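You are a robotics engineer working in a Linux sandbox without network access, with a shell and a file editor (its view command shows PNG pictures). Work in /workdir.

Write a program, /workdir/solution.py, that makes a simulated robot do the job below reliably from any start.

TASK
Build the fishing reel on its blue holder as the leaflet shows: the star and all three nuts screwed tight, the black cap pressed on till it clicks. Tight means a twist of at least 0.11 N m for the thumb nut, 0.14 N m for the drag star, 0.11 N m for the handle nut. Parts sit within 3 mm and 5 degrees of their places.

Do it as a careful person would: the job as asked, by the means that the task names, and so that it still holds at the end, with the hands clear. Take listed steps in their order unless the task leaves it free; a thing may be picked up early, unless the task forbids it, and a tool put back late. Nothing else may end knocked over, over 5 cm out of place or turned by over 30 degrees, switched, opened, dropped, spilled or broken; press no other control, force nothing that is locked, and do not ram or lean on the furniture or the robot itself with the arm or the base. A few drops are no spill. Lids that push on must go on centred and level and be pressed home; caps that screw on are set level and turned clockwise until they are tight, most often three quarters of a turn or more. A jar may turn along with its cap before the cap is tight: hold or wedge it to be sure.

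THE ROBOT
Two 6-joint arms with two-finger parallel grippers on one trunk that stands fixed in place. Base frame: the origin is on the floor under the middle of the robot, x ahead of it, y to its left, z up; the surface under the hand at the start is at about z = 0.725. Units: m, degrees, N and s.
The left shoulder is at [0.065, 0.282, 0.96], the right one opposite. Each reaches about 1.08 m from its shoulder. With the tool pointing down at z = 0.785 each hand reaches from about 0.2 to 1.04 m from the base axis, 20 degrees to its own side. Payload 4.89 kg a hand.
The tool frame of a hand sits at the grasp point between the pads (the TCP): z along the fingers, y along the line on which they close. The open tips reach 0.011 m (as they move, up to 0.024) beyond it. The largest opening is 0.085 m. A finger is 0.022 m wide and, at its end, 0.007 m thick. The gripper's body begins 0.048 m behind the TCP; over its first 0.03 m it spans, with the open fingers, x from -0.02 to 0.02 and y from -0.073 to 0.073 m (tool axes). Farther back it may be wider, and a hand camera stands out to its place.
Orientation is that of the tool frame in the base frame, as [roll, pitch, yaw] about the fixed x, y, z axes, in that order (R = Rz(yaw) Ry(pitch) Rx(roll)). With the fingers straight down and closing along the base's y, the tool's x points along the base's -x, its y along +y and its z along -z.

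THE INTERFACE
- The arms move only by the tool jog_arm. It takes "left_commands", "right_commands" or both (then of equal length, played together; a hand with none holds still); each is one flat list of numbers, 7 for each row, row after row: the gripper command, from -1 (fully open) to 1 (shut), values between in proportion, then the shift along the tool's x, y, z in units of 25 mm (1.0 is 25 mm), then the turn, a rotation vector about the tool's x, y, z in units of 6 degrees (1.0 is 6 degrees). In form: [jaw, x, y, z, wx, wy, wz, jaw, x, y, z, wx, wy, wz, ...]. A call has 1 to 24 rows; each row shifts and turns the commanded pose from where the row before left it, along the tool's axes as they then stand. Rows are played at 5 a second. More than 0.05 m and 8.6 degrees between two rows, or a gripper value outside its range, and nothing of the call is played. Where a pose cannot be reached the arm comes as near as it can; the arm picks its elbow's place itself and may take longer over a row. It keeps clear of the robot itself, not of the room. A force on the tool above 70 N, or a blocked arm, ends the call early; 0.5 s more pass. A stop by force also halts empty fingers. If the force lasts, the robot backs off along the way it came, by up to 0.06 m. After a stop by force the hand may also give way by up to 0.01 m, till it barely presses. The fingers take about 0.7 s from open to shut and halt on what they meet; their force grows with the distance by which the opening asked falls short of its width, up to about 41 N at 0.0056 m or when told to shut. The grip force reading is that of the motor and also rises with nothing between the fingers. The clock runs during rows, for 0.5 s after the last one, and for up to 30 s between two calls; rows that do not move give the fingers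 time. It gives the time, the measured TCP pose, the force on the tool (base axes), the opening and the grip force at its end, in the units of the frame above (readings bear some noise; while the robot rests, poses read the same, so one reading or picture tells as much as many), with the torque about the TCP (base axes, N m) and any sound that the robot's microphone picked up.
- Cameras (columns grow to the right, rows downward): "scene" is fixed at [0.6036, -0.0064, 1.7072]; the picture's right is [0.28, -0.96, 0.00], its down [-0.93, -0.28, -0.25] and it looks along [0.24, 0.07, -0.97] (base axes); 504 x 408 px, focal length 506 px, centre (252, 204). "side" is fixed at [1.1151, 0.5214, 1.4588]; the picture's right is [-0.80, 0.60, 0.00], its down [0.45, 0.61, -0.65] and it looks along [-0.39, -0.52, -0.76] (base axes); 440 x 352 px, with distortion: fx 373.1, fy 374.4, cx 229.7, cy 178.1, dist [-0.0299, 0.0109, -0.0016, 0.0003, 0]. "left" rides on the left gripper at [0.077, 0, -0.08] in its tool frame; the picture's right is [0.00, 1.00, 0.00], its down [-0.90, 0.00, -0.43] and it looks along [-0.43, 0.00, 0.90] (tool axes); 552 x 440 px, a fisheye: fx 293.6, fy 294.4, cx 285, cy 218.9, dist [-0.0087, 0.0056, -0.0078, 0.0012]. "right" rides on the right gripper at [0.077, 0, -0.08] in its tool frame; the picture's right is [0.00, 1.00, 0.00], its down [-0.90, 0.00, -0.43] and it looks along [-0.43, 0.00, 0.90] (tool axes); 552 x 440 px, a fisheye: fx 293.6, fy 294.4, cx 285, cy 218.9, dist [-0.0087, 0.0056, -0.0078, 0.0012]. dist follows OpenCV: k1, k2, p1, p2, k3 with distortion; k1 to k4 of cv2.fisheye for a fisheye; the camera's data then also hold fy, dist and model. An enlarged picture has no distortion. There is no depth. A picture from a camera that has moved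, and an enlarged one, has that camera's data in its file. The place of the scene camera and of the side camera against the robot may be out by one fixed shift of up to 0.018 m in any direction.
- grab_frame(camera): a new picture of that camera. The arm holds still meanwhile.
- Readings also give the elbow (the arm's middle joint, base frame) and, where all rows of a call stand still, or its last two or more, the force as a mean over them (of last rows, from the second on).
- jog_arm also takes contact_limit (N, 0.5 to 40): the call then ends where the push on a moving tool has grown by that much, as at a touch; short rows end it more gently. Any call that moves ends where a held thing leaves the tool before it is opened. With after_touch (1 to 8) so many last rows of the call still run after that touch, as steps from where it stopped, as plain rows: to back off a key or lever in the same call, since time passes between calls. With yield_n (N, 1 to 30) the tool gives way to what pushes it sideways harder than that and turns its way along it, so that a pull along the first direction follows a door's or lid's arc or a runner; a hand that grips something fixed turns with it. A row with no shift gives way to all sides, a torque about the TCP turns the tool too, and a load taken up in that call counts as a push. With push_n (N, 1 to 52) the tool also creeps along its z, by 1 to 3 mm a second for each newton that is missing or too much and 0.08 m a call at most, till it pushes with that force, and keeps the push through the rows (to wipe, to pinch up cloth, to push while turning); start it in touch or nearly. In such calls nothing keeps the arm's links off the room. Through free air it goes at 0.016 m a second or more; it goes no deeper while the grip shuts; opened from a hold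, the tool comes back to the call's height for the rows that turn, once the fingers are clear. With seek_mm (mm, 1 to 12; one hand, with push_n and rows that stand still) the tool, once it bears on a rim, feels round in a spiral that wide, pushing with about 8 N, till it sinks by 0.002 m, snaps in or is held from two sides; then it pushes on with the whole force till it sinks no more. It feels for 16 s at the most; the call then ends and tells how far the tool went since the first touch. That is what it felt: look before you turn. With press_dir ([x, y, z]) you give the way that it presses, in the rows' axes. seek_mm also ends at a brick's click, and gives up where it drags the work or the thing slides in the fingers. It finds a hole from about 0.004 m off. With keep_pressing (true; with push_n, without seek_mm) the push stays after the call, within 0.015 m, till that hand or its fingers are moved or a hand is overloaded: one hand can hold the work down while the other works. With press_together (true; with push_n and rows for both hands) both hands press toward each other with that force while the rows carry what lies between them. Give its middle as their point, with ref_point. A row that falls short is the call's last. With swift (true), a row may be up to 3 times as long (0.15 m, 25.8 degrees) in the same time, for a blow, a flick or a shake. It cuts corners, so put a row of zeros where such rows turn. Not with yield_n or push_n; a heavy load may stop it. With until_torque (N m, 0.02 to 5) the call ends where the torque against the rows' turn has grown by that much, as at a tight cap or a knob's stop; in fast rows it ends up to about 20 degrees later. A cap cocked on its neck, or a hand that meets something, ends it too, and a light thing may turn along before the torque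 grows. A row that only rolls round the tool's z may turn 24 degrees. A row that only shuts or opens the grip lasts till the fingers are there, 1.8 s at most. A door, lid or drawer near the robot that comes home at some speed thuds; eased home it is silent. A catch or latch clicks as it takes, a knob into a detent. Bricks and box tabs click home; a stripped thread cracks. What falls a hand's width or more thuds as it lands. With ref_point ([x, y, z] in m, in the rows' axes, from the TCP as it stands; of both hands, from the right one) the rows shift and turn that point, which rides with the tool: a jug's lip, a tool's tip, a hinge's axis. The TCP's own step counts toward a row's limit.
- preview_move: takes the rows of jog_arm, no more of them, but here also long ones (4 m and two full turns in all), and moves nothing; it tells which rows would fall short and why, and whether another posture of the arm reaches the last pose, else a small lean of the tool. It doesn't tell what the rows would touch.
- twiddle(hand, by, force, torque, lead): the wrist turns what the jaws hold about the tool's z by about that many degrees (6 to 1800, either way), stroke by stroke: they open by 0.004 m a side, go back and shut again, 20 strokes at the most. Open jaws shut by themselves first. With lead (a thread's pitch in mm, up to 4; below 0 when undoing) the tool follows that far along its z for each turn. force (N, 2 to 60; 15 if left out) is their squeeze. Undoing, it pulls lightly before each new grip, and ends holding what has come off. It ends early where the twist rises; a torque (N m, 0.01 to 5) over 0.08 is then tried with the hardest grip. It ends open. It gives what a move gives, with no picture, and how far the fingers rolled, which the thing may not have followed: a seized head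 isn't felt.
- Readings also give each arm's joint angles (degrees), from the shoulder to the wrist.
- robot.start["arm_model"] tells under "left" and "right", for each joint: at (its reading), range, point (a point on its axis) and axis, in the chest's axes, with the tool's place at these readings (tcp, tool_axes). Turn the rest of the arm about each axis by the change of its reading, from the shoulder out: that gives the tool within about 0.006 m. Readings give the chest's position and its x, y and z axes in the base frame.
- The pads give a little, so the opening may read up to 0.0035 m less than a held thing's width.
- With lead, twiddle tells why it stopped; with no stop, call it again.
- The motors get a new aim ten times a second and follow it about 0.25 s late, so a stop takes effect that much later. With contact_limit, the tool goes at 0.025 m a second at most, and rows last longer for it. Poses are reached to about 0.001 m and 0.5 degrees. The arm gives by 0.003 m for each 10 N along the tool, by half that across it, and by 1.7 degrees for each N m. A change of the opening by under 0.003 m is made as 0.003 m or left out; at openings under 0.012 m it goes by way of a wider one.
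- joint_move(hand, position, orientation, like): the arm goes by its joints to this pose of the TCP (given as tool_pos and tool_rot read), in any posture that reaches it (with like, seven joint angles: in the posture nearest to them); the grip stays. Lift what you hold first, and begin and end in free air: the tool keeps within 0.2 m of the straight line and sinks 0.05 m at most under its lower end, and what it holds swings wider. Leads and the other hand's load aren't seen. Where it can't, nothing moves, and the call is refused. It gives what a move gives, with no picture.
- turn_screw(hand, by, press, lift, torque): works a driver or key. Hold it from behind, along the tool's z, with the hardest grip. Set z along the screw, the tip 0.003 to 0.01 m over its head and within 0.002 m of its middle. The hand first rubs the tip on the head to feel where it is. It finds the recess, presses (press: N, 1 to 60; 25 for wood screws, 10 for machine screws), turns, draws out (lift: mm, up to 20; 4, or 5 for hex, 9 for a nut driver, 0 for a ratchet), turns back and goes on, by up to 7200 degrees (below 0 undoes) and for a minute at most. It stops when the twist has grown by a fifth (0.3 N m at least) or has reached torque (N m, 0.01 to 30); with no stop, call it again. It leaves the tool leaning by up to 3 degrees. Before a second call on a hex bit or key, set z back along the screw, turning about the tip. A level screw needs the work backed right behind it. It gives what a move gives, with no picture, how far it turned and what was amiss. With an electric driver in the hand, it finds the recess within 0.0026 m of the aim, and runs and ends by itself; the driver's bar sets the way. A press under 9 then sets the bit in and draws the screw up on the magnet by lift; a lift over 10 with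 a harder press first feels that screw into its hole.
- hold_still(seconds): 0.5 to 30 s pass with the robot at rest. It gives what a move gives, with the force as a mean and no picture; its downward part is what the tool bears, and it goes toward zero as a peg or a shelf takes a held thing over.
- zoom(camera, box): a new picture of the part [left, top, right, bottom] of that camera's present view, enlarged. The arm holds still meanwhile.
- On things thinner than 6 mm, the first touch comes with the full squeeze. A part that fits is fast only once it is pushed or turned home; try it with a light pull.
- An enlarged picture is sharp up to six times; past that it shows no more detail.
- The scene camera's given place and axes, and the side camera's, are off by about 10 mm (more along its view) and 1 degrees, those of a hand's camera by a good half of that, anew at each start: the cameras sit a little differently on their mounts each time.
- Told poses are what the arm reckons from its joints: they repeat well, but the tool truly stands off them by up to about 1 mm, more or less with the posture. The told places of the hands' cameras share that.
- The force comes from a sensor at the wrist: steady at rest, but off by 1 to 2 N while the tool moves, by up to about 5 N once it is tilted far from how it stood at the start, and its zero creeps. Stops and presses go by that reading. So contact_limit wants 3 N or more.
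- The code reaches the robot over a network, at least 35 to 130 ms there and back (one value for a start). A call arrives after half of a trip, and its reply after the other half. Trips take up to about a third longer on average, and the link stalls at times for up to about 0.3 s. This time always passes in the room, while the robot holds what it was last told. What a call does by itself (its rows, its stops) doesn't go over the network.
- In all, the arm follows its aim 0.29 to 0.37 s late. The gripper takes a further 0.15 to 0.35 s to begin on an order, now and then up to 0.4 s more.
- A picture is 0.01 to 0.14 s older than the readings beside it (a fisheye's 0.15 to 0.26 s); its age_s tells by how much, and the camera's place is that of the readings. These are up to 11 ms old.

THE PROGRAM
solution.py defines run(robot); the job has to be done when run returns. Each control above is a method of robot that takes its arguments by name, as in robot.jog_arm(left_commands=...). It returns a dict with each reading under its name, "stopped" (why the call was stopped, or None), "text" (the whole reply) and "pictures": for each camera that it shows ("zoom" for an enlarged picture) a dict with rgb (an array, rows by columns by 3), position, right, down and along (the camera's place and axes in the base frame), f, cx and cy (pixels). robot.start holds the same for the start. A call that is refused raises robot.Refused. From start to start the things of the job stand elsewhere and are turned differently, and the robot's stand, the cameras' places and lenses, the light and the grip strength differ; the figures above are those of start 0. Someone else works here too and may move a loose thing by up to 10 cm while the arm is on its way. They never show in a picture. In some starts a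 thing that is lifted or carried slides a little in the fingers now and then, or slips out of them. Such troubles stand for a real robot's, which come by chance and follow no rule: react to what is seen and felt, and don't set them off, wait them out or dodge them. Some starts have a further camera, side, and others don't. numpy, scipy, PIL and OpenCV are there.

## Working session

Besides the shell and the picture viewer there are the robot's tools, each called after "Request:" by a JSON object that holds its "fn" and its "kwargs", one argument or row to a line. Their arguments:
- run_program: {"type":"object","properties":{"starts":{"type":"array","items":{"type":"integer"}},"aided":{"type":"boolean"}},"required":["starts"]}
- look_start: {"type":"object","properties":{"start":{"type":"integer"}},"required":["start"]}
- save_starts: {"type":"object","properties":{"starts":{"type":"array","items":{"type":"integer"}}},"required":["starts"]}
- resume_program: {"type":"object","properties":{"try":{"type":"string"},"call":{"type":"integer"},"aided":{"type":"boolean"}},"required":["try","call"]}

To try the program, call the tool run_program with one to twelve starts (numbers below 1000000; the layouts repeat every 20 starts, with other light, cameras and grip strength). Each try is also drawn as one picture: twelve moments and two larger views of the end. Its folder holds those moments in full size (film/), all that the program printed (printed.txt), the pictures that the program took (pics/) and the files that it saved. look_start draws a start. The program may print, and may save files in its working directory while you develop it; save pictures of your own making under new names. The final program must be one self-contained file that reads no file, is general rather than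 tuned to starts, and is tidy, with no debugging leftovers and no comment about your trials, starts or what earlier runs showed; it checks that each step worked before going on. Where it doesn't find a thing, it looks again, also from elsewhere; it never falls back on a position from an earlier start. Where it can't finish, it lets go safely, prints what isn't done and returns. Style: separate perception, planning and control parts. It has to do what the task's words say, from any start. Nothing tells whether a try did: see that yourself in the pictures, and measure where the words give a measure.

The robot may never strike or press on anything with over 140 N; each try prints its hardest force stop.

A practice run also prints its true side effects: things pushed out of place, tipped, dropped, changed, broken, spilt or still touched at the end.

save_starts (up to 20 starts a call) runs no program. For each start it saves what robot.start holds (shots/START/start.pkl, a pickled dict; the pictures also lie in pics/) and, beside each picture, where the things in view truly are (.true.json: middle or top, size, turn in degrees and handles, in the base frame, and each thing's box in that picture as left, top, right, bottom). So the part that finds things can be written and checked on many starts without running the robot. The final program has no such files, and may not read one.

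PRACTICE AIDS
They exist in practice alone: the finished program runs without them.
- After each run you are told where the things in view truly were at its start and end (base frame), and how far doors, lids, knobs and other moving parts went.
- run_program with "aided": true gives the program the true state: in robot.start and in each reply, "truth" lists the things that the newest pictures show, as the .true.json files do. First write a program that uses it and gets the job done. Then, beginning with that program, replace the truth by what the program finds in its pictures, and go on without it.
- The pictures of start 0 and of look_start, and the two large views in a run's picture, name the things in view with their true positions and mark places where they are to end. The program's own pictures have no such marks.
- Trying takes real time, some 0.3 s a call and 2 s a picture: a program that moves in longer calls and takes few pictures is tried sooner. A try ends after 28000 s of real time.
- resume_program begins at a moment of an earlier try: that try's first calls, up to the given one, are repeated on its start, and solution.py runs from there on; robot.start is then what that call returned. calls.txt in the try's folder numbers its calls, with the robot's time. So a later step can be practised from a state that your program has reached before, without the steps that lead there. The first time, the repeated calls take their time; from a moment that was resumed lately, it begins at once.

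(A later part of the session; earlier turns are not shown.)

```bash
cd /workdir; cat src/00_head.py src/10_solids.py src/20_shapes.py src/25_steps.py
```

```text
"""Builds the fishing reel on its holder, in the order of the leaflet.

Lengths are millimetres, forces newtons and angles degrees; only class Hand
and class Eye convert to the robot's units.  The file has five parts: geometry,
the shapes of the parts, perception, planning, control, and then the job.
"""
import re
from contextlib import suppress
from dataclasses import dataclass, field
from functools import cached_property, lru_cache
from itertools import islice, product, takewhile

import cv2
import numpy as np
from scipy.optimize import least_squares, linprog
from scipy.spatial import ConvexHull
from scipy.spatial.transform import Rotation

# ----------------------------------------------------------------------------
# Geometry
# ----------------------------------------------------------------------------

UP = np.array([0.0, 0.0, 1.0])


class Trouble(Exception):
    """A step did not work."""


def turn(axis, degrees):
    """Rotation matrix about an axis."""
    axis = np.asarray(axis, float)
    return Rotation.from_rotvec(axis / np.linalg.norm(axis) * np.radians(degrees)).as_matrix()


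def wrap(degrees, period=360.0):
    return (degrees + period / 2) % period - period / 2


def unit(v):
    return v / np.maximum(np.linalg.norm(v, axis=-1, keepdims=True), 1e-12)


class Pose:
    """A rigid placement: the columns of R are its axes, p is its origin."""

    def __init__(self, R=None, p=(0.0, 0.0, 0.0)):
        self.R = np.eye(3) if R is None else np.array(R, float)
        self.p = np.array(p, float)

    def __matmul__(self, other):
        return Pose(self.R @ other.R, self.R @ other.p + self.p)

    def __call__(self, points):
        return np.asarray(points, float) @ self.R.T + self.p

    def inverse(self):
        return Pose(self.R.T, -self.R.T @ self.p)

    def shifted(self, by):
        return Pose(self.R, self.p + np.asarray(by, float))

    def raised(self, by):
        return self.shifted((0.0, 0.0, by))

    def swung(self, centre, degrees, axis=UP):
        """This pose turned about a line through a point."""
        R = turn(axis, degrees)
        return Pose(R @ self.R, R @ (self.p - centre) + centre)

    def toward(self, other, share):
        step = Rotation.from_matrix(self.R.T @ other.R).as_rotvec()
        return Pose(self.R @ Rotation.from_rotvec(share * step).as_matrix(), self.p + share * (other.p - self.p))

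    @property
    def yaw(self):
        return np.degrees(np.arctan2(self.R[1, 0], self.R[0, 0]))

    @property
    def tilt(self):
        return np.degrees(np.arccos(np.clip(self.R[2, 2], -1, 1)))


def placed(x=0.0, y=0.0, z=0.0, yaw=0.0):
    return Pose(turn(UP, yaw), (x, y, z))


def tool_axes(heading, lean):
    """Fingers down and leaning by `lean` toward `heading`; the camera is on the other side."""
    return turn(UP, 180.0 + heading) @ turn((0, 1, 0), lean) @ turn((1, 0, 0), 180.0)


def angle_between(a, b):
    return np.degrees(Rotation.from_matrix(a.R.T @ b.R).magnitude())


def circle(radius, x=0.0, y=0.0):
    a = np.linspace(0, 2 * np.pi, 72, endpoint=False)
    return np.c_[x + radius * np.cos(a), y + radius * np.sin(a)]


def rectangle(x0, x1, y0, y1):
    return np.array([(x0, y0), (x1, y0), (x1, y1), (x0, y1)], float)


def hull(*outlines):
    points = np.concatenate(outlines)
    return points[ConvexHull(points).vertices]


def along_outline(outline, step):
    """Evenly spaced points of a closed outline, and its direction at each."""
    sides = np.roll(outline, -1, 0) - outline
    lengths = np.linalg.norm(sides, axis=1)
    ends = np.cumsum(lengths)
    count = max(16, int(ends[-1] / step))
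    at = (np.arange(count) + 0.5) * ends[-1] / count
    i = np.searchsorted(ends, at)
    directions = sides[i] / lengths[i, None]
    return outline[i] + directions * (at - ends[i] + lengths[i])[:, None], directions


def at_height(points, z):
    return np.c_[points, np.full(len(points), z)]


FACES = np.r_[at_height(circle(1.0)[::2], 0.0), [UP, -UP]]


@dataclass
class Block:
    """A convex prism; `shows` names those of its edges that can be relied on in a picture."""
    outline: np.ndarray
    low: float
    high: float
    shows: str = "top bottom sides"
    bevel: float = 0.0


class Shape:
    """A rigid thing made of blocks.  A hole is (x, y, radius, z of its mouth, 1 up or -1 down, bevel)."""

    def __init__(self, blocks, holes=()):
        self.blocks = blocks
        layers = [at_height(b.outline, z) for b in blocks for z in (b.low, b.high)]
        self.corners = np.concatenate(layers)
        self.middle = (self.corners.min(0) + self.corners.max(0)) / 2
        self.radius = np.linalg.norm(self.corners - self.middle, axis=1).max()
        self.height = self.corners[:, 2].max()
        self.limits = [np.maximum(a @ FACES.T, b @ FACES.T).max(0) for a, b in zip(layers[::2], layers[1::2])]
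        self.step = np.clip(self.radius / 14, 1.0, 2.0)
        rims = [(b.outline, z, up, 1, b.bevel) for b in blocks
                for name, z, up in (("top", b.high, 1), ("bottom", b.low, -1)) if name in b.shows]
        rims += [(circle(r, x, y)[::-1], z, up, 0, bevel) for x, y, r, z, up, bevel in holes]
        rows = [np.zeros((0, 8))]
        for outline, z, up, walled, bevel in rims:
            points, directions = along_outline(outline, self.step)
            inward = directions[:, ::-1] * (-1, 1)
            for inset, drop in {(bevel, 0.0), (0.0, bevel)}:
                rows.append(np.c_[at_height(points + inset * inward, z - up * drop), at_height(directions, 0.0),
                                  np.tile((up, walled), (len(points), 1))])
        self.rims = np.concatenate(rows)

    @cached_property
    def centre(self):
        """The centre of mass."""
        volumes = [ConvexHull(b.outline).volume * (b.high - b.low) for b in self.blocks]
        return np.average([(*b.outline.mean(0), (b.low + b.high) / 2) for b in self.blocks], 0, volumes)

    @cached_property
    def skin(self):
        """Points all over the surface, closer together on small blocks."""
        points = []
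        for b in self.blocks:
            centre = b.outline.mean(0)
            size = np.linalg.norm(b.outline - centre, axis=1).max()
            step = np.clip(size / 7, 3.0, 7.0)
            wall = np.r_[along_outline(b.outline, step)[0], b.outline[::1 + len(b.outline) // 12]]
            points += [at_height(wall, z) for z in np.linspace(b.low, b.high, 2 + int((b.high - b.low) / step))]
            for share in np.arange(1, size / step) * step / size:
                face = along_outline(centre + share * (b.outline - centre), step)[0]
                points += [at_height(face, b.low), at_height(face, b.high)]
        return np.concatenate(points)

    def edges(self, eye):
        """Points and directions of the edges that face an eye, all in the shape's own frame."""
        points, directions, up, walled = self.rims[:, :3], self.rims[:, 3:6], self.rims[:, 6], self.rims[:, 7]
        sight = eye - points
        seen = (sight[:, 2] * up > 0) | (walled * np.sum(np.cross(directions, UP) * sight, 1) > 0)
        points, directions = [points[seen]], [directions[seen]]
        for b in self.blocks:
            if "sides" in b.shows:
                sides, sight = np.roll(b.outline, -1, 0) - b.outline, eye[:2] - b.outline
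                facing = sides[:, 1] * sight[:, 0] > sides[:, 0] * sight[:, 1]
                heights = np.arange(b.low + 1.0, b.high - 0.9, self.step * 1.5)
                for corner in b.outline[facing != np.roll(facing, 1)]:
                    points.append(np.c_[np.tile(corner, (len(heights), 1)), heights])
                    directions.append(np.tile(UP, (len(heights), 1)))
        return np.concatenate(points), np.concatenate(directions)

    def reach_of_rays(self, starts, ends, grown):
        """How far along each ray (0 to 1) the shape, grown by a margin, is last left; -1 if it is missed."""
        far = np.full(len(starts), -1.0)
        rays = ends - starts
        nearest = np.clip(np.sum((self.middle - starts) * rays, 1) / np.sum(rays * rays, 1), 0, 1)
        close = np.linalg.norm(starts + nearest[:, None] * rays - self.middle, axis=1) < self.radius + 2 * abs(grown)
        if close.any():
            offset, slope = starts[close] @ FACES.T - grown, rays[close] @ FACES.T
            slope[np.abs(slope) < 1e-9] = 1e-9
            for limits in self.limits:
                t = (limits - offset) / slope
                enter, leave = np.where(slope < 0, t, 0).max(1), np.where(slope > 0, t, 1).min(1)
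                far[close] = np.maximum(far[close], np.where(enter < leave, leave, -1))
        return far


@dataclass(eq=False)
class Body:
    """A shape somewhere in the base frame."""
    shape: Shape
    pose: Pose

    def at(self, pose):
        return Body(self.shape, pose)

    @property
    def middle(self):
        return self.pose(self.shape.middle)

    @property
    def corners(self):
        return self.pose(self.shape.corners)

    @cached_property
    def relief(self):
        """The corner of a millimetre grid under the body, and the body's heights on that grid, with a margin."""
        low, high = np.floor(self.corners.min(0) - 3), np.ceil(self.corners.max(0) + 3)
        x, y = np.mgrid[low[0]:high[0], low[1]:high[1]]
        cells, inverse = np.c_[x.ravel(), y.ravel()], self.pose.inverse()
        far = self.shape.reach_of_rays(inverse(at_height(cells, low[2])), inverse(at_height(cells, high[2])), 1.2)
        return low[:2].astype(int), np.where(far < 0, 0, low[2] + far * (high[2] - low[2])).reshape(x.shape)

    def hides(self, points, eye, grown):
        inverse = self.pose.inverse()
        return self.shape.reach_of_rays(inverse(points), inverse(eye), grown) > 0


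def disc(radius):
    return cv2.getStructuringElement(cv2.MORPH_ELLIPSE, (2 * radius + 1,) * 2)


class Relief:
    """The height of everything on the table, on a millimetre grid."""
    ORIGIN, SIZE = np.array([200, -750]), (1100, 1500)

    def __init__(self, heights):
        self.heights, self.wider = heights, {}

    def with_bodies(self, bodies):
        heights = self.heights.copy()
        for body in bodies:
            corner, patch = body.relief
            i, j = corner - self.ORIGIN
            window = heights[i:i + patch.shape[0], j:j + patch.shape[1]]
            np.maximum(window, patch, out=window)
        return Relief(heights)

    def widened(self, by):
        if by not in self.wider:
            self.wider[by] = Relief(cv2.dilate(self.heights, disc(by)))
        return self.wider[by]

    def under(self, points):
        cells = np.clip(np.rint(points[..., :2] - self.ORIGIN), 0, np.subtract(self.heights.shape, 1)).astype(int)
        return self.heights[cells[..., 0], cells[..., 1]]

    def gap(self, points):
        """How far points could sink before one of them touches."""
        return float(np.min(points[:, 2] - self.under(points)))


def dropped(body, ground, bias=(0.0, 0.0, 0.0)):
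    """A body let down on a relief and tipped until it rests; `bias` shifts its centre of mass."""
    for _ in range(12):
        centre, points = body.pose(body.shape.centre) + bias, body.pose(body.shape.skin)
        x, y, _ = (points - centre).T
        rise, *tip = linprog([1, 0, 0], np.c_[-np.ones_like(x), -y, x], points[:, 2] - ground.under(points),
                             bounds=[(None, None), (-0.1, 0.1), (-0.1, 0.1)]).x
        if np.hypot(*tip) < 0.004:
            break
        body = body.at(body.pose.swung(centre, np.degrees(np.hypot(*tip)), (*tip, 0.0)).raised(rise))
    return body.at(body.pose.raised(-ground.gap(body.pose(body.shape.skin))))


# ----------------------------------------------------------------------------
# The robot's hand and the reel.  A part's frame has its origin in the middle
# of its foot, z up, and its axes along the holder's when it is fitted.
# ----------------------------------------------------------------------------

TABLE_Z = 725.0
BOARD_Z = 737.0
CENTRE = (0.0, 0.0)
DRIVE = (0.0, -24.0)
STUDS = ((-33.4, 5.9), (33.4, 5.9))
PILLARS = ((-20.0, -28.6), (20.0, -28.6))
LOBED = hull(circle(40.0), circle(23.0, *DRIVE))


def rod(radius, low, high, at=CENTRE, shows="top bottom sides", bevel=0.0):
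    return Block(circle(radius, *at), low, high, shows, bevel)


def bore(radius, height, bevel, at=CENTRE):
    return [(*at, radius, height, 1, bevel), (*at, radius, 0.0, -1, bevel)]


def ring(radius, height, bevel, bore_radius, bore_bevel):
    return Shape([rod(radius, 0.0, height, bevel=bevel)], bore(bore_radius, height, bore_bevel))


def star_point(degrees):
    outline = np.array([(8.0, -4.2), (22.6, -2.1), (25.0, 0.0), (22.6, 2.1), (8.0, 4.2)])
    return Block(outline @ turn(UP, degrees)[:2, :2].T, 0.2, 8.6, "top bottom")


HOLDER = Shape(
    [Block(rectangle(-50, 50, -50, 50), 0.0, 9.3, "top"), rod(39.8, 10.0, 23.8, shows="top"),
     rod(40.4, 21.0, 21.8, shows="top"), rod(2.5, 24.0, 103.0, shows="top sides"), rod(1.3, 103.0, 105.0, shows=""),
     Block(rectangle(36, 48, -24, 36), 40.0, 62.0, "")]
    + [rod(3.5, 10.0, 10.5, (x, y), "top") for x in (-42, 42) for y in (-42, 42)]
    + [rod(3.5, 24.0, 72.0, at, "top sides") for at in PILLARS]
    + [block for at in STUDS for block in (rod(4.0, 24.0, 72.0, at, "top sides"), rod(2.5, 72.0, 113.0, at, "sides"),
                                           rod(1.3, 113.0, 116.0, at, ""))])

BOARD = Shape([Block(rectangle(-160, 120, -325, 325), -12.0, 0.0, "top")])
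NEST = Shape([Block(rectangle(52, 62, -30, 30) @ turn(UP, a)[:2, :2], 0.0, 8.0, "top") for a in range(0, 360, 90)])
PEG = Shape([rod(3.5, 0.0, 9.0)])

SHAPES = {
    "spool": Shape([rod(28.0, 0.0, 3.0, bevel=0.5), rod(26.0, 3.0, 43.0, shows="sides"), rod(28.0, 43.0, 46.0, bevel=0.5),
                    rod(8.0, 46.0, 56.0, shows="top sides", bevel=0.5)], bore(2.8, 56.0, 0.5)),
    "plate": Shape([Block(LOBED, 0.0, 4.0), rod(4.75, 4.0, 61.0, DRIVE), rod(2.5, 61.0, 78.0, DRIVE, "sides")],
                   bore(8.4, 4.0, 0.0) + bore(2.9, 4.0, 0.0, STUDS[0]) + bore(2.9, 4.0, 0.0, STUDS[1])),
    "ratchet": ring(12.8, 7.0, 0.0, 5.4, 0.8),
    "pinion": ring(6.3, 15.0, 0.0, 2.9, 0.7),
    "gear": ring(16.7, 10.0, 0.0, 5.4, 0.8),
    "carbon washer": ring(15.0, 1.8, 0.0, 5.4, 0.0),
    "steel washer": ring(15.0, 1.8, 0.4, 5.4, 0.4),
    "sleeve": ring(8.0, 20.5, 0.4, 5.3, 0.6),
    "cover": Shape([Block(LOBED, 0.0, 30.0), rod(9.0, 30.0, 41.0, shows="top sides", bevel=0.4)],
                   [(0, 0, 3.3, 41.0, 1, 0.4), (*DRIVE, 8.8, 30.0, 1, 0.0)] + [(*at, 2.9, 30.0, 1, 0.0) for at in STUDS]),
    "thumb nut": ring(7.9, 13.0, 0.4, 2.9, 0.4),
    "cap": Shape([rod(11.9, 0.0, 13.5, bevel=0.6)], [(0, 0, 9.3, 0.0, -1, 0.0)]),
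    "star": Shape([rod(10.1, 0.0, 9.3, shows="top bottom", bevel=0.4)] + [star_point(a) for a in range(30, 390, 60)],
                  bore(5.3, 9.3, 0.5)),
    "crank": Shape([rod(9.0, 0.0, 8.4, bevel=0.4), Block(rectangle(-6, 6, -45, 45), 0.0, 3.0, "top bottom")]
                   + [block for y in (-42, 42)
                      for block in (rod(9.0, 6.5, 24.4, (0, y)), rod(6.0, 24.4, 27.6, (0, y), "top"))],
                   bore(2.9, 8.4, 0.4)),
    "handle nut": Shape([rod(7.95, 0.0, 13.7), rod(6.0, 13.7, 15.7, shows="top")], [(0, 0, 2.9, 0.0, -1, 0.0)]),
}

CAMERA_MOUNT = Pose(turn((0, 1, 0), -25.45) @ turn(UP, 90.0), (77.0, 0.0, -80.0))
SIDEWAYS = Pose([[0, 0, 1], [1, 0, 0], [0, 1, 0]])


def tip_depth(opening):
    """How far the finger tips reach past the grasp point."""
    return np.sqrt(57.1 ** 2 - (opening / 2 - 5) ** 2) - 32.46


@lru_cache(maxsize=None)
def hand_shape(opening):
    """The gripper as profiles in the tool's y and z, drawn out along its x."""
    y, z, knee = opening / 2, tip_depth(opening), 62 + 0.13 * opening
    finger = [(rectangle(y, y + 7.5, z - 37.5, z), 11),
              ([(y + 7, z - 40), (y + 14, z - 40), (y + 14, z - 10), (y + 11, z - 7), (y + 7, z - 7)], 7.5),
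              ([(y, z - 55), (y + 33, z - 57), (y + 33, z - 46), (y + 19, z - 36), (y, z - 37)], 14),
              ([(max(y, 7), z - 42), (y + 14, z - 42), (y + 14, z - 55), (max(y, 7), z - 55), (7, -70), (22, -78)], 20),
              ([(y + 20, z - 50), (y + 33, z - 50), (knee, -68), (knee, -90), (knee - 25, -90)], 10)]
    blocks = [Block(hull(np.multiply(profile, (side, 1))), -half, half) for profile, half in finger for side in (1, -1)]
    palm = [((-22, 22, -70, -48), -20, 20), ((-44, 44, -105, -66), -20, 20), ((-38, 38, -150, -95), -38, 38),
            ((-48, 48, -290, -150), -48, 48), ((-19, 19, -125, -77), -54, -20), ((-18, 18, -112, -74), 59, 98)]
    return Shape(blocks + [Block(rectangle(*box), low, high) for box, low, high in palm])


def fingers_in_view(tool, opening):
    return Body(Shape(hand_shape(round(opening)).blocks[:10]), tool @ SIDEWAYS)


@dataclass(frozen=True)
class Site:
    """Where a part is held: a wall of some width between two heights, at any heading or at the given ones."""
    width: float
    tips: float
    top: float
    at: tuple = CENTRE
    headings: tuple = tuple(range(-180, 180, 5))
    cost: float = 0.0


SITES = {
    "spool": [Site(56.0, 30.0, 46.0)],
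    "plate": [Site(9.5, 36.0, 61.0, DRIVE)],
    "ratchet": [Site(25.6, -2.5, 7.0)],
    "pinion": [Site(12.8, 2.5, 15.0)],
    "gear": [Site(33.6, 0.0, 10.0)],
    "carbon washer": [Site(30.0, -5.0, 1.8)],
    "steel washer": [Site(30.0, -5.0, 1.8)],
    "sleeve": [Site(16.0, 5.0, 20.5)],
    "cover": [Site(18.0, 31.8, 41.0)],
    "thumb nut": [Site(15.8, 2.5, 13.0)],
    "cap": [Site(24.0, 6.0, 13.5)],
    "star": [Site(50.0, 0.0, 8.6, headings=tuple(range(-180, 180, 60)))],
    "crank": [Site(18.0, 0.8, 8.0, headings=(*range(-100, -79, 5), *range(80, 101, 5)))]
             + [Site(18.0, 10.0, 24.4, (0.0, y), cost=1.0) for y in (-42.0, 42.0)],
    "handle nut": [Site(16.0, 2.5, 13.7)],
}
TURNING_SITES = {"thumb nut": Site(15.8, 6.5, 13.0), "star": Site(50.0, 2.0, 8.6), "handle nut": Site(16.0, 6.0, 13.7)}

# The turn about its axis after which a part looks the same; the others are round.
PERIODS = {"plate": 360.0, "cover": 360.0, "crank": 180.0, "star": 60.0}


@dataclass(frozen=True)
class Step:
    """One part of the leaflet: its place on the holder, and the part whose shaft takes it.

    `entry` is the height of its foot where the close fit begins.  A part with a `twist` (N m) is
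    screwed at least that tight and one with a `push` (N) is pressed on; until then it rests `proud` of its seat.
    """
    kind: str
    at: tuple
    seat: float
    entry: float
    onto: str
    proud: float = 0.0
    twist: float = 0.0
    push: float = 0.0

    @property
    def drop(self):
        """How far the part may slide down its shaft by itself."""
        return min(10.0, self.entry - self.seat - 5.0)


LEAFLET = [
    Step("spool", CENTRE, 24.0, 105.0, "holder"),
    Step("plate", CENTRE, 72.0, 116.0, "holder"),
    Step("ratchet", DRIVE, 76.0, 135.0, "plate"),
    Step("pinion", CENTRE, 80.0, 105.0, "holder"),
    Step("gear", DRIVE, 83.0, 135.0, "plate"),
    Step("carbon washer", DRIVE, 93.0, 135.0, "plate"),
    Step("steel washer", DRIVE, 94.8, 135.0, "plate"),
    Step("carbon washer", DRIVE, 96.6, 135.0, "plate"),
    Step("steel washer", DRIVE, 98.4, 135.0, "plate"),
    Step("sleeve", DRIVE, 100.2, 135.0, "plate"),
    Step("cover", CENTRE, 76.0, 95.0, "holder"),
    Step("thumb nut", STUDS[0], 106.0, 116.0, "holder", 5.0, twist=0.11),
    Step("thumb nut", STUDS[1], 106.0, 116.0, "holder", 5.0, twist=0.11),
    Step("cap", CENTRE, 106.0, 117.0, "cover", 2.0, push=55.0),
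    Step("star", DRIVE, 122.0, 135.0, "plate", 4.5, twist=0.14),
    Step("crank", DRIVE, 131.7, 151.0, "plate"),
    Step("handle nut", DRIVE, 140.3, 151.0, "plate", 5.0, twist=0.11),
]

# How high the board's pegs hold some of the parts.
PERCHES = {"plate": 10.0, "ratchet": 5.0, "gear": 5.0, "carbon washer": 8.0, "steel washer": 8.0, "star": 4.0}

# Logarithms of red over green, of blue over green and of green, each against the board's wood.
PAINTS = {"wood": (0.0, 0.0, 0.0), "table": (-0.35, 0.21, 0.0), "grey": (-0.15, 0.35, -0.1), "black": (-0.15, 0.35, -1.0),
          "brass": (0.05, -0.45, -0.3), "braid": (-0.35, -0.9, 0.0), "red": (0.8, 0.35, -1.3), "blue": (-0.7, 1.0, -0.9)}
STEEL, DARK, BRASS = {"grey": 1.0, "black": 0.6}, {"black": 1.0, "grey": 0.6}, {"brass": 1.0, "braid": 0.6}
COLOURS = {
    "spool": {"brass": 1.0, "braid": 1.0}, "plate": {**STEEL, "brass": 0.6}, "ratchet": DARK, "pinion": BRASS, "gear": BRASS,
    "carbon washer": DARK, "steel washer": STEEL, "sleeve": STEEL, "cover": {"red": 1.0}, "thumb nut": STEEL, "cap": DARK,
    "star": BRASS, "crank": {"grey": 1.0, "black": 1.0}, "handle nut": {"blue": 1.0, "black": 0.3},
}
```

```bash
cd /workdir; cat src/30_fit.py src/35_track.py src/40_survey.py src/45_bench.py
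```

```text
# ----------------------------------------------------------------------------
# Perception
# ----------------------------------------------------------------------------

FAINT_EDGE = 3.0     # grey levels per pixel at which an edge counts half


def sample(image, points):
    points = np.asarray(points, np.float32)
    flat = points.reshape(len(points), -1, 2)
    values = cv2.remap(image, flat[..., 0], flat[..., 1], cv2.INTER_LINEAR)
    return values.reshape(points.shape[:-1] + image.shape[2:])


class View:
    """A picture without distortion, the camera that took it, and what of the hand is in the way."""

    def __init__(self, rgb, f, centre, camera, hand=(), valid=None):
        self.rgb, self.f, self.centre, self.camera, self.hand = rgb, f, np.array(centre, float), camera, list(hand)
        self.valid = np.ones(rgb.shape[:2], np.uint8) if valid is None else valid
        self.valid = cv2.erode(self.valid, np.ones((7, 7)), borderValue=0)
        self.grains = {}

    @cached_property
    def gradients(self):
        smooth = cv2.GaussianBlur(self.rgb.astype(np.float32), (0, 0), 0.8)
        return [cv2.Sobel(smooth, -1, dx, 1 - dx, scale=1 / 8) * self.valid[..., None] for dx in (1, 0)]

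    def grain(self, blur):
        """The direction of the edge near each pixel as a vector of twice its angle, 1 long if it is clear."""
        blur = round(blur)
        if blur not in self.grains:
            gx, gy = self.gradients
            xx, yy, xy = (gx * gx).mean(2), (gy * gy).mean(2), (gx * gy).mean(2)
            grain = np.dstack([xx - yy, 2 * xy]) / (xx + yy + (1.5 * FAINT_EDGE) ** 2)[..., None]
            self.grains[blur] = cv2.GaussianBlur(grain, (0, 0), blur) * np.hypot(1, blur / 2) if blur else grain
        return self.grains[blur]

    def project(self, points):
        local = self.camera.inverse()(points)
        return self.centre + self.f * local[..., :2] / np.maximum(local[..., 2:], 1.0)

    def scale(self, point):
        """Pixels per millimetre at a point."""
        return self.f / max((point - self.camera.p) @ self.camera.R[:, 2], 1.0)

    def on_level(self, pixels, z):
        """Where the rays through pixels meet a level plane."""
        rays = at_height((np.atleast_2d(pixels) - self.centre) / self.f, 1.0) @ self.camera.R.T
        return self.camera.p + rays * ((z - self.camera.p[2]) / rays[:, 2:])

    def laid_on(self, other):
        """This picture as another camera in the same place has it, and the pixels that it fills there."""
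        mine, theirs = (np.array([(v.f, 0, v.centre[0]), (0, v.f, v.centre[1]), (0, 0, 1)]) @ v.camera.R.T for v in (self, other))
        rgb, valid = (cv2.warpPerspective(image, theirs @ np.linalg.inv(mine), other.valid.shape[::-1])
                      for image in (self.rgb, self.valid * 255))
        return rgb, valid == 255

    def shows(self, points, others=()):
        """Which points are in the picture and not hidden."""
        seen = sample(self.valid, self.project(points)) > 0
        for bodies, grown in ((others, -0.3), (self.hand, 0.6)):
            for body in bodies:
                if seen.any():
                    seen[seen] = ~body.hides(points[seen], self.camera.p, grown)
        return seen


class Contour:
    """The edges of a body that one view should show."""

    def __init__(self, view, body, others):
        points, directions = body.shape.edges(body.pose.inverse()(view.camera.p))
        seen = view.shows(body.pose(points), [body, *others])
        self.view, self.points = view, points[seen]
        self.share = seen.mean()
        self.scale = view.scale(body.middle)
        world = body.pose(self.points)
        self.pixels = view.project(world)
        tangents = unit(view.project(world + 0.1 * directions[seen] @ body.pose.R.T) - self.pixels)
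        self.normals = np.c_[-tangents[:, 1], tangents[:, 0]]

    def find_edges(self, reach):
        """Offsets (mm) and strengths of the picture's edges on a line across each point."""
        steps = np.arange(-reach * self.scale - 1, reach * self.scale + 1, 0.5)
        n = self.normals[:, None]
        lines = self.pixels[:, None] + steps[:, None] * n
        gx, gy = (sum(sample(g, lines + k * n[..., ::-1] * (1, -1)) for k in (-1.5, 0, 1.5)) / 3
                  for g in self.view.gradients)
        across, lengthwise = gx * n[..., :1] + gy * n[..., 1:], gx * n[..., 1:] - gy * n[..., :1]
        g = np.sqrt(np.maximum((across ** 2 - lengthwise ** 2).mean(2), 0))
        before, here, after = g[:, :-2], g[:, 1:-1], g[:, 2:]
        peak = (here > before) & (here >= after)
        fraction = np.where(peak, (after - before) / np.maximum(2 * (2 * here - before - after), 1e-6), 0)
        offsets = (steps[1:-1] + 0.5 * fraction) / self.scale
        return offsets, peak * here ** 2 / (here ** 2 + FAINT_EDGE ** 2)

    def slopes(self, body):
        """How each point moves across its edge (mm) as the body shifts (mm) and turns about its middle (degrees)."""
        world = body.pose(self.points)
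        moved = [self.view.project(world + 0.1 * axis) - self.pixels for axis in np.eye(3)]
        shift = np.stack([np.sum(m * self.normals, 1) for m in moved], 1) / (0.1 * self.scale)
        return np.c_[shift, np.radians(np.cross(world - body.middle, shift))]


def contours(views, body, others):
    found = [Contour(view, body, others) for view in views]
    return [c for c in found if len(c.points) >= 12]


def nudged(body, by):
    """The body shifted by by[:3] and turned by the rotation vector by[3:] about its middle."""
    R = Rotation.from_rotvec(by[3:], degrees=True).as_matrix()
    return body.at(Pose(R @ body.pose.R, R @ (body.pose.p - body.middle) + body.middle + by[:3]))


def grid(*spans, step=1.0):
    axes = [np.arange(-(s // step), s // step + 1) * step for s in spans]
    return np.stack(np.meshgrid(*axes, indexing="ij"), -1).reshape(-1, len(spans))


def search(views, body, others, spans, step=1.0):
    """Shifts a body by up to `spans` along x, y and z, to where its edges lie best on those of the pictures."""
    shifts = grid(*spans, step=step)
    total, weight = np.zeros(len(shifts)), 1e-9
    for c in contours(views, body, others):
        view, pick = c.view, slice(None, None, 1 + len(c.points) // 110)
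        local = np.float32(view.camera.inverse()(body.pose(c.points[pick])))
        nx, ny = c.normals[pick].T
        grain = view.grain(0.35 * step * c.scale)
        for first in range(0, len(shifts), 8000):
            moved = local + np.float32(shifts[first:first + 8000] @ view.camera.R)[:, None]
            found = sample(grain, view.centre + view.f * moved[..., :2] / moved[..., 2:])
            total[first:first + 8000] += c.share * (found[..., 0] @ (nx * nx - ny * ny) + found[..., 1] @ (2 * nx * ny)) / len(nx)
        weight += c.share
    best = np.argmax(total)
    return total[best] / weight, body.at(body.pose.shifted(shifts[best]))


def refine(views, body, others, doubt, expected=None, slack=0.9):
    """Fits a body's pose to the edges near it.

    `doubt` holds how far each of the six freedoms may be from `expected`.  Returns the
    share of the body's edges that the pictures confirm, and the fitted body.
    """
    expected, stiffness = expected or body, 1 / np.square(doubt)
    support = 0.0
    for blur in (slack, slack / 2, 0.22):
        found = contours(views, body, others)
        if not found:
            return 0.0, body
        terms = [(c, c.slopes(body), *c.find_edges(3 * blur + 0.3)) for c in found]
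        astray = np.r_[body.middle - expected.middle,
                       Rotation.from_matrix(body.pose.R @ expected.pose.R.T).as_rotvec(degrees=True)]
        by = np.zeros(6)
        for _ in range(6):
            normal, pull, matches = np.diag(stiffness), -stiffness * astray, []
            for c, slopes, offsets, strengths in terms:
                misses = offsets - (slopes @ by)[:, None]
                weights = strengths * np.exp(-0.5 * misses ** 2 / (blur ** 2 + (0.5 / c.scale) ** 2))
                matches.append(np.max(strengths * np.exp(-0.5 * misses ** 2 / (0.3 ** 2 + (0.7 / c.scale) ** 2)), 1))
                weights *= strengths ** 4
                weights *= 40 * min(c.scale, 5) / np.sqrt(60 * len(slopes)) / (weights.sum(1, keepdims=True) + 0.1)
                normal += slopes.T @ (slopes * weights.sum(1)[:, None])
                pull += slopes.T @ (weights * offsets).sum(1)
            by = np.linalg.solve(normal, pull)
            support = np.concatenate(matches).mean()
        body = nudged(body, by)
    return support, body


RESTING = (2.0, 2.0, 0.8, 0.25, 0.25, 3.0)     # doubts about a part that stands where it is expected


def track(views, body, others, doubt, spans):
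    """Fits a body near where it is expected; farther off or tilted only where that fits clearly better."""
    near = refine(views, body, others, doubt)
    found = search(views, body, others, spans, step=max(0.5, np.prod(np.add(spans, 0.5)) ** (1 / 3) / 9))[1]
    level = refine(views, found, others, doubt)
    askew = refine(views, found, others, (*np.multiply(doubt[:3], 2), 4.0, 4.0, 5.0), slack=1.5)
    return max((near, 0.0), (level, 0.04), (askew, 0.09), key=lambda fit: fit[0][0] - fit[1])[0]


def fit_mount(sightings, holder):
    """The camera's mount and the holder's pose, from pairs of a tool pose and the holder's pose in the camera."""
    marks = np.array([(x, y, 15.0) for x in (-42, 42) for y in (-42, 42)] + [(*at, 100.0) for at in STUDS])

    def unpack(x):
        mount = CAMERA_MOUNT @ Pose(Rotation.from_rotvec(x[3:6], degrees=True).as_matrix(), x[:3])
        return mount, nudged(holder, x[6:]).pose

    def misses(x):
        mount, pose = unpack(x)
        found = [x / (8, 8, 10, 1, 1, 1, 20, 20, 20, 0.15, 0.15, 5), [(pose.p[2] - BOARD_Z) / 0.7]]
        for tool, seen in sightings:
            rays, miss = unit(seen(marks)), ((tool @ mount).inverse() @ pose)(marks) - seen(marks)
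            found.append((miss - 0.8 * rays * np.sum(miss * rays, 1, keepdims=True)).ravel() / 0.3)
        return np.concatenate(found)

    best = least_squares(misses, np.zeros(12), loss="soft_l1")
    return *unpack(best.x), 0.3 * np.sqrt(np.mean(best.fun[13:] ** 2))


def top_view(view, image, corner, size, step=1.0):
    """An image of a view as laid on the level of a pose; rows run along the pose's x and columns along its y."""
    cells = np.float32(rectangle(0, 100, 0, 100))
    onto = cv2.getPerspectiveTransform(np.float32(view.project(corner(at_height(step * cells, 0.0)))), cells[:, ::-1].copy())
    return cv2.warpPerspective(image, onto, size[::-1])


def find_holder(view, around, span):
    """The holder's rough place: a red disc in a blue square."""
    rgb, valid = (top_view(view, image, placed(*(around[:2] - span), BOARD_Z + 18), (int(span),) * 2, 2.0)
                  for image in (view.rgb, view.valid))
    valid = valid > 0
    r, g, b = np.moveaxis(np.log(np.float32(rgb) + 8), -1, 0)
    radius = 2.0 * np.hypot(*np.mgrid[-32:33, -32:33])
    red, blue = (np.maximum(0, cv2.filter2D(valid * (tint - np.median(tint[valid])), -1, area / area.sum())) for tint, area in
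                 ((r - g, radius < 38), (b - (r + g) / 2, (radius > 42) & (radius < 56))))
    score = red * blue
    return placed(*(around[:2] - span + 2.0 * np.array(np.unravel_index(score.argmax(), score.shape))), BOARD_Z)


def fit_holder(view, rough):
    """The holder's pose as one view has it, starting from a rough place."""
    body = Body(HOLDER, rough)
    body = search([view], body, [], (18, 18, 24), 3.0)[1]
    body = search([view], body, [], (3, 3, 5), 0.7)[1]
    for slack in (2.0, 0.9):
        support, body = refine([view], body, [], (10, 10, 10, 1.5, 1.5, 3.0), slack=slack)
    return support, body.pose


def fit_camera(view, board):
    """The true pose of a camera that looks down on the whole board."""
    rough = Body(Shape(BOARD.blocks + NEST.blocks + HOLDER.blocks[:3]), find_holder(view, board.pose.p, 120.0))
    fits = [search([view], rough.at(rough.pose @ placed(yaw=yaw)), [], (15, 15, 42), 3.0) for yaw in np.arange(-2, 2.1, 0.5)]
    body = max(fits, key=lambda fit: fit[0])[1]
    for slack in (4.0, 2.0, 0.9):
        support, body = refine([view], body, [], (20, 20, 20, 1.0, 1.0, 2.0), slack=slack)
    return support, board.pose @ body.pose.inverse() @ view.camera


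def silhouette(view, bodies, margin=0.0):
    """The pixels that some bodies cover."""
    mask = np.zeros(view.valid.shape, np.uint8)
    for body in bodies:
        for b in body.shape.blocks:
            corners = body.pose(np.r_[at_height(b.outline, b.low), at_height(b.outline, b.high)])
            outline = cv2.convexHull(np.int32(np.clip(view.project(corners), -9999, 9999)))
            cv2.fillConvexPoly(mask, outline, 1)
            if margin:
                cv2.polylines(mask, [outline], True, 1, min(200, 1 + int(2 * margin * view.scale(body.middle))))
    return mask > 0


def resting_poses(kind, fallen):
    """The ways in which a part can lie on a level top, at all headings."""
    shape, period = SHAPES[kind], PERIODS.get(kind)
    level, poses = Relief(np.zeros((1, 1))), [Pose()]
    sideways = [turn((1, 0, 0), 88.0) @ turn(UP, a) for a in np.arange(0, period or 1, 45.0)]
    for R in [turn((1, 0, 0), 178.0), *sideways] if fallen else []:
        pose = dropped(Body(shape, Pose(R)), level).pose
        if all(np.linalg.norm(pose.R[2] - other.R[2]) > 0.3 for other in poses):
            poses.append(pose)
    step = np.clip(220 / shape.radius, 5.0, 15.0)
    return [placed(yaw=yaw) @ pose for pose in poses
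            for yaw in np.arange(0, (period or 1) if pose.tilt < 3 or pose.tilt > 177 else 360, step)]


class Survey:
    """Searches one view of the table, by colour first and then by edges."""

    def __init__(self, view, board):
        self.view, self.board = view, board
        self.scale = view.f / np.linalg.norm(view.camera.p - view.on_level(view.centre, BOARD_Z))
        self.tones = np.log(cv2.GaussianBlur(np.float32(view.rgb), (0, 0), 1.0) + 6)
        wood = silhouette(view, [board]) & ~silhouette(view, view.hand) & (view.valid > 0)
        r, g, b = np.moveaxis(self.tones - np.median(self.tones[wood], 0), -1, 0)
        self.paint, least = np.zeros_like(view.valid), np.full_like(g, np.inf)
        for number, (u, v, w) in enumerate(PAINTS.values()):
            miss = (r - g - u) ** 2 + (b - g - v) ** 2 + 0.09 * (g - w) ** 2
            self.paint[miss < least], least = number, np.minimum(miss, least)
        self.plain = (self.paint < 2) & (least < 0.04) & (view.valid > 0)

    def tint(self, shares):
        return np.float32([shares.get(name, 0.0) for name in PAINTS])[self.paint] * self.view.valid

    def clutter(self, bodies):
        """The cells of a relief that other things take up around the board, or that are out of sight."""
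        free = self.plain | silhouette(self.view, [self.board, *bodies], 2.0)
        taken = 1 - top_view(self.view, np.uint8(free), placed(*Relief.ORIGIN, TABLE_Z), Relief.SIZE)
        for operation, size in ((cv2.MORPH_OPEN, 5), (cv2.MORPH_CLOSE, 9), (cv2.MORPH_OPEN, 17)):
            taken = cv2.morphologyEx(taken, operation, np.ones((size, size)))
        return taken > 0

    def pegs(self, bodies):
        """Small things that stand on the board."""
        free = silhouette(self.view, [self.board]) & ~silhouette(self.view, bodies, 1.0) & (self.view.valid > 0)
        free = cv2.erode(np.float32(free), np.ones((5, 5)))
        warmth = free * (self.tones @ np.float32([2, -1, -1]))
        fine, coarse = (cv2.GaussianBlur(warmth, (0, 0), mm * self.scale) / (cv2.GaussianBlur(free, (0, 0), mm * self.scale) + 1e-3)
                        for mm in (1.1, 5.0))
        contrast = (fine - coarse) * cv2.erode(free, np.ones((3, 3)))
        peaks = (contrast == cv2.dilate(contrast, np.ones((int(9 * self.scale),) * 2))) & (contrast > 0.15)
        return [Body(PEG, placed(*p[:2], BOARD_Z)) for p in self.view.on_level(np.argwhere(peaks)[:, ::-1], BOARD_Z + 6)]

    def large_things(self):
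        """The pixels of whatever is wider than any part."""
        taken = cv2.resize(np.uint8(~self.plain), None, fx=0.25 / self.scale, fy=0.25 / self.scale, interpolation=cv2.INTER_AREA)
        taken = cv2.morphologyEx(taken, cv2.MORPH_CLOSE, disc(1))
        taken = cv2.dilate(cv2.erode(taken, disc(13), borderValue=1), disc(14))
        return cv2.resize(taken, self.plain.shape[::-1], interpolation=cv2.INTER_NEAREST) > 0

    def spots(self, tint, radius, count):
        """The pixels at which patches of a colour and of about a radius stand out most."""
        shrink = min(1.0, 6 / (radius * self.scale))
        small = cv2.resize(tint, None, fx=shrink, fy=shrink, interpolation=cv2.INTER_AREA)
        score = cv2.GaussianBlur(small, (0, 0), 3.5) - 1.5 * cv2.GaussianBlur(small, (0, 0), 8.0)
        peaks = np.argwhere((score == cv2.dilate(score, np.ones((7, 7)))) & (score > 0.015))
        return (peaks[np.argsort(-score[tuple(peaks.T)])[:count], ::-1] + 0.5) / shrink - 0.5

    def likeness(self, body, tint, covered):
        """How well a body's outline holds a patch of its colour, with nothing but board and table around it."""
        inside, rim, around = (silhouette(self.view, [body], margin) & ~covered & (self.view.valid > 0) for margin in (0, 1, 4))
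        around &= ~rim
        return tint[inside].sum() / (inside.sum() + 40) - 0.6 * (~self.plain[around]).sum() / (around.sum() + 40)

    def fit_at(self, kind, pixel, poses, ground, others):
        """The fits of a part around a pixel."""
        shape, view, fits = SHAPES[kind], self.view, []
        perch = PERCHES.get(kind, 0.0)
        level = min(BOARD_Z, ground.under(view.on_level(pixel, BOARD_Z + shape.centre[2]))[0])
        span, step = 0.9 * shape.radius, max(0.8, shape.radius / 18)
        for pose in poses:
            centre = pose(shape.centre)
            body = Body(shape, pose.shifted(view.on_level(pixel, level + centre[2])[0] - centre))
            fits.append(search([view], body, others, (span, span, 0), step))
        for _, body in sorted(fits, key=lambda fit: -fit[0])[:3]:
            lying = [body] + [dropped(body, ground, bias) for bias in 4 * FACES[:36:9]]
            for i, body in enumerate(lying):
                if all(angle_between(body.pose, other.pose) > 2 for other in lying[:i]):
                    if body.pose.tilt < 1 and body.pose.p[2] > BOARD_Z - 1:
                        body = body.at(body.pose.raised(perch))
                    body = search([view], body, others, (7, 7, 0), 0.8)[1]
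                    yield refine([view], body, others, (3, 3, 0.2, 0.3, 0.3, 5), slack=1.5)

    def find(self, kinds, ground, others, fallen):
        """Parts of the given kinds, one for each entry where it is seen."""
        missing, found = list(kinds), []
        poses = {kind: resting_poses(kind, fallen) for kind in set(kinds)}
        aside = self.large_things()
        for least in (0.45, 0.36, 0.28):
            known = others + [part.body for part in found]
            covered, fits = silhouette(self.view, known + self.view.hand, 0.8), []
            for kind in set(missing):
                tint, radius = self.tint(COLOURS[kind]) * ~covered, np.ptp(SHAPES[kind].corners[:, 1]) / 2
                for pixel in self.spots(tint * ~aside, radius, 8 if radius < 20 else 5):
                    near = [b for b in known if np.linalg.norm(self.view.project(b.middle) - pixel) < 140 * self.scale]
                    for support, body in self.fit_at(kind, pixel, poses[kind], ground, near):
                        fits.append((support * self.likeness(body, tint, covered) - 0.04 * (body.pose.tilt > 30), kind, body))
            for score, kind, body in sorted(fits, key=lambda fit: -fit[0]):
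                if score > least and kind in missing and covered[silhouette(self.view, [body])].mean() < 0.6:
                    missing.remove(kind)
                    found.append(Part(kind, body))
                    covered |= silhouette(self.view, [body])
        return found


@dataclass(eq=False)
class Part:
    """A thing of the job; `shunned` holds tool poses in which taking it has failed."""
    kind: str
    body: Body
    shunned: list = field(default_factory=list)


class Bench:
    """What is known about the table: the board, the holder, and the loose and the fitted parts."""

    def __init__(self, pose):
        self.board, self.nest = Body(BOARD, pose), Body(NEST, pose)
        self.holder = Part("holder", Body(HOLDER, pose))
        self.loose, self.fitted, self.pegs = [], [], []
        self.lay_ground(np.zeros(Relief.SIZE, bool))

    def lay_ground(self, clutter):
        """The table with the board, low clutter beside that, and the leaflet leaning back behind it."""
        corner = Relief.ORIGIN - self.board.pose.p[:2]
        x, y = np.ix_(*(first + np.arange(count) for first, count in zip(corner, Relief.SIZE)))
        (near, right, _), (far, left, _) = BOARD.corners.min(0), BOARD.corners.max(0)
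        beside = (y < right) | (y > left)
        behind = cv2.dilate(np.uint8(clutter & (x > far) & (np.abs(y) < left + 30)), np.ones((1, 41))).cumsum(0, np.float32)
        heights = TABLE_Z + np.minimum(14 + 1.5 * behind, 260) * (behind > 0)
        heights[clutter & beside & (heights < TABLE_Z + 60)] = TABLE_Z + 60
        heights[(x > near) & (x < far) & ~beside] = BOARD_Z
        self.ground = Relief(heights).with_bodies([self.nest])

    @property
    def reel(self):
        return [self.holder, *self.fitted]

    def bodies(self, without=None):
        return [part.body for part in self.reel + self.loose if part is not without]

    def relief(self, without=None):
        return self.ground.with_bodies(self.bodies(without) + self.pegs)

    def missing(self):
        """The kinds of the parts that are neither fitted nor known to lie somewhere."""
        kinds = [step.kind for step in LEAFLET[len(self.fitted):]]
        for part in self.loose:
            kinds.remove(part.kind)
        return kinds

    def survey(self, view):
        """Finds everything around the holder anew in a view of the whole board."""
        shunned = {id(pose): pose for part in self.loose for pose in part.shunned}
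        survey, self.loose = Survey(view, self.board), []
        for fallen in (False, True):
            self.loose += survey.find(self.missing(), self.ground, self.bodies() + [self.nest], fallen)
        for part in self.loose:
            part.shunned = list(shunned.values())
        self.lay_ground(survey.clutter(self.bodies()))
        self.pegs = survey.pegs(self.bodies() + [self.nest])

    def relief_before(self, part):
        """The relief that a part's neighbours and the reel will have by its step."""
        last = max(number for number, step in enumerate(LEAFLET) if step.kind == part.kind)
        built = [Body(SHAPES[step.kind], self.holder.body.pose @ placed(*step.at, step.seat)) for step in LEAFLET[:last]]
        return self.relief(part).with_bodies(built)

    def move_reel(self, holder_pose):
        change = holder_pose @ self.holder.body.pose.inverse()
        for part in self.reel:
            part.body = part.body.at(change @ part.body.pose)

    def base_of(self, step):
        return next((part for part in self.reel if part.kind == step.onto), self.holder)

    def seat(self, step):
        """Where a step's part belongs."""
        base = self.base_of(step)
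        level = next((s.seat for s in LEAFLET if s.kind == base.kind), 0.0)
        x, y, _ = base.body.pose((*step.at, step.seat - level))
        return placed(x, y, BOARD_Z + step.seat, self.holder.body.pose.yaw)

    def in_place(self, part, step):
        """Whether a part sits on its shaft, as low as it gets by itself."""
        pose, seat = part.body.pose, self.seat(step)
        astray = wrap(pose.yaw - seat.yaw, 1e-3 if step.twist else PERIODS.get(part.kind, 1e-3))
        return (np.linalg.norm((pose.p - seat.p)[:2]) < 3.5 and -2.5 < pose.p[2] - seat.p[2] < step.proud + 2.5
                and pose.tilt < 5.0 and abs(astray) < 3.5)

    def measure_reel(self, views, step):
        base = self.base_of(step)
        support, holder = track(views, self.holder.body, self.bodies(self.holder), (1.5, 1.5, 0.7, 0.1, 0.1, 1.0), (5, 5, 0))
        self.move_reel(holder.pose)
        if base is not self.holder:
            base.body = refine(views, base.body, self.bodies(base), (0.5, 0.5, 0.3, 0.15, 0.15, 0.5))[1]
        return support
```

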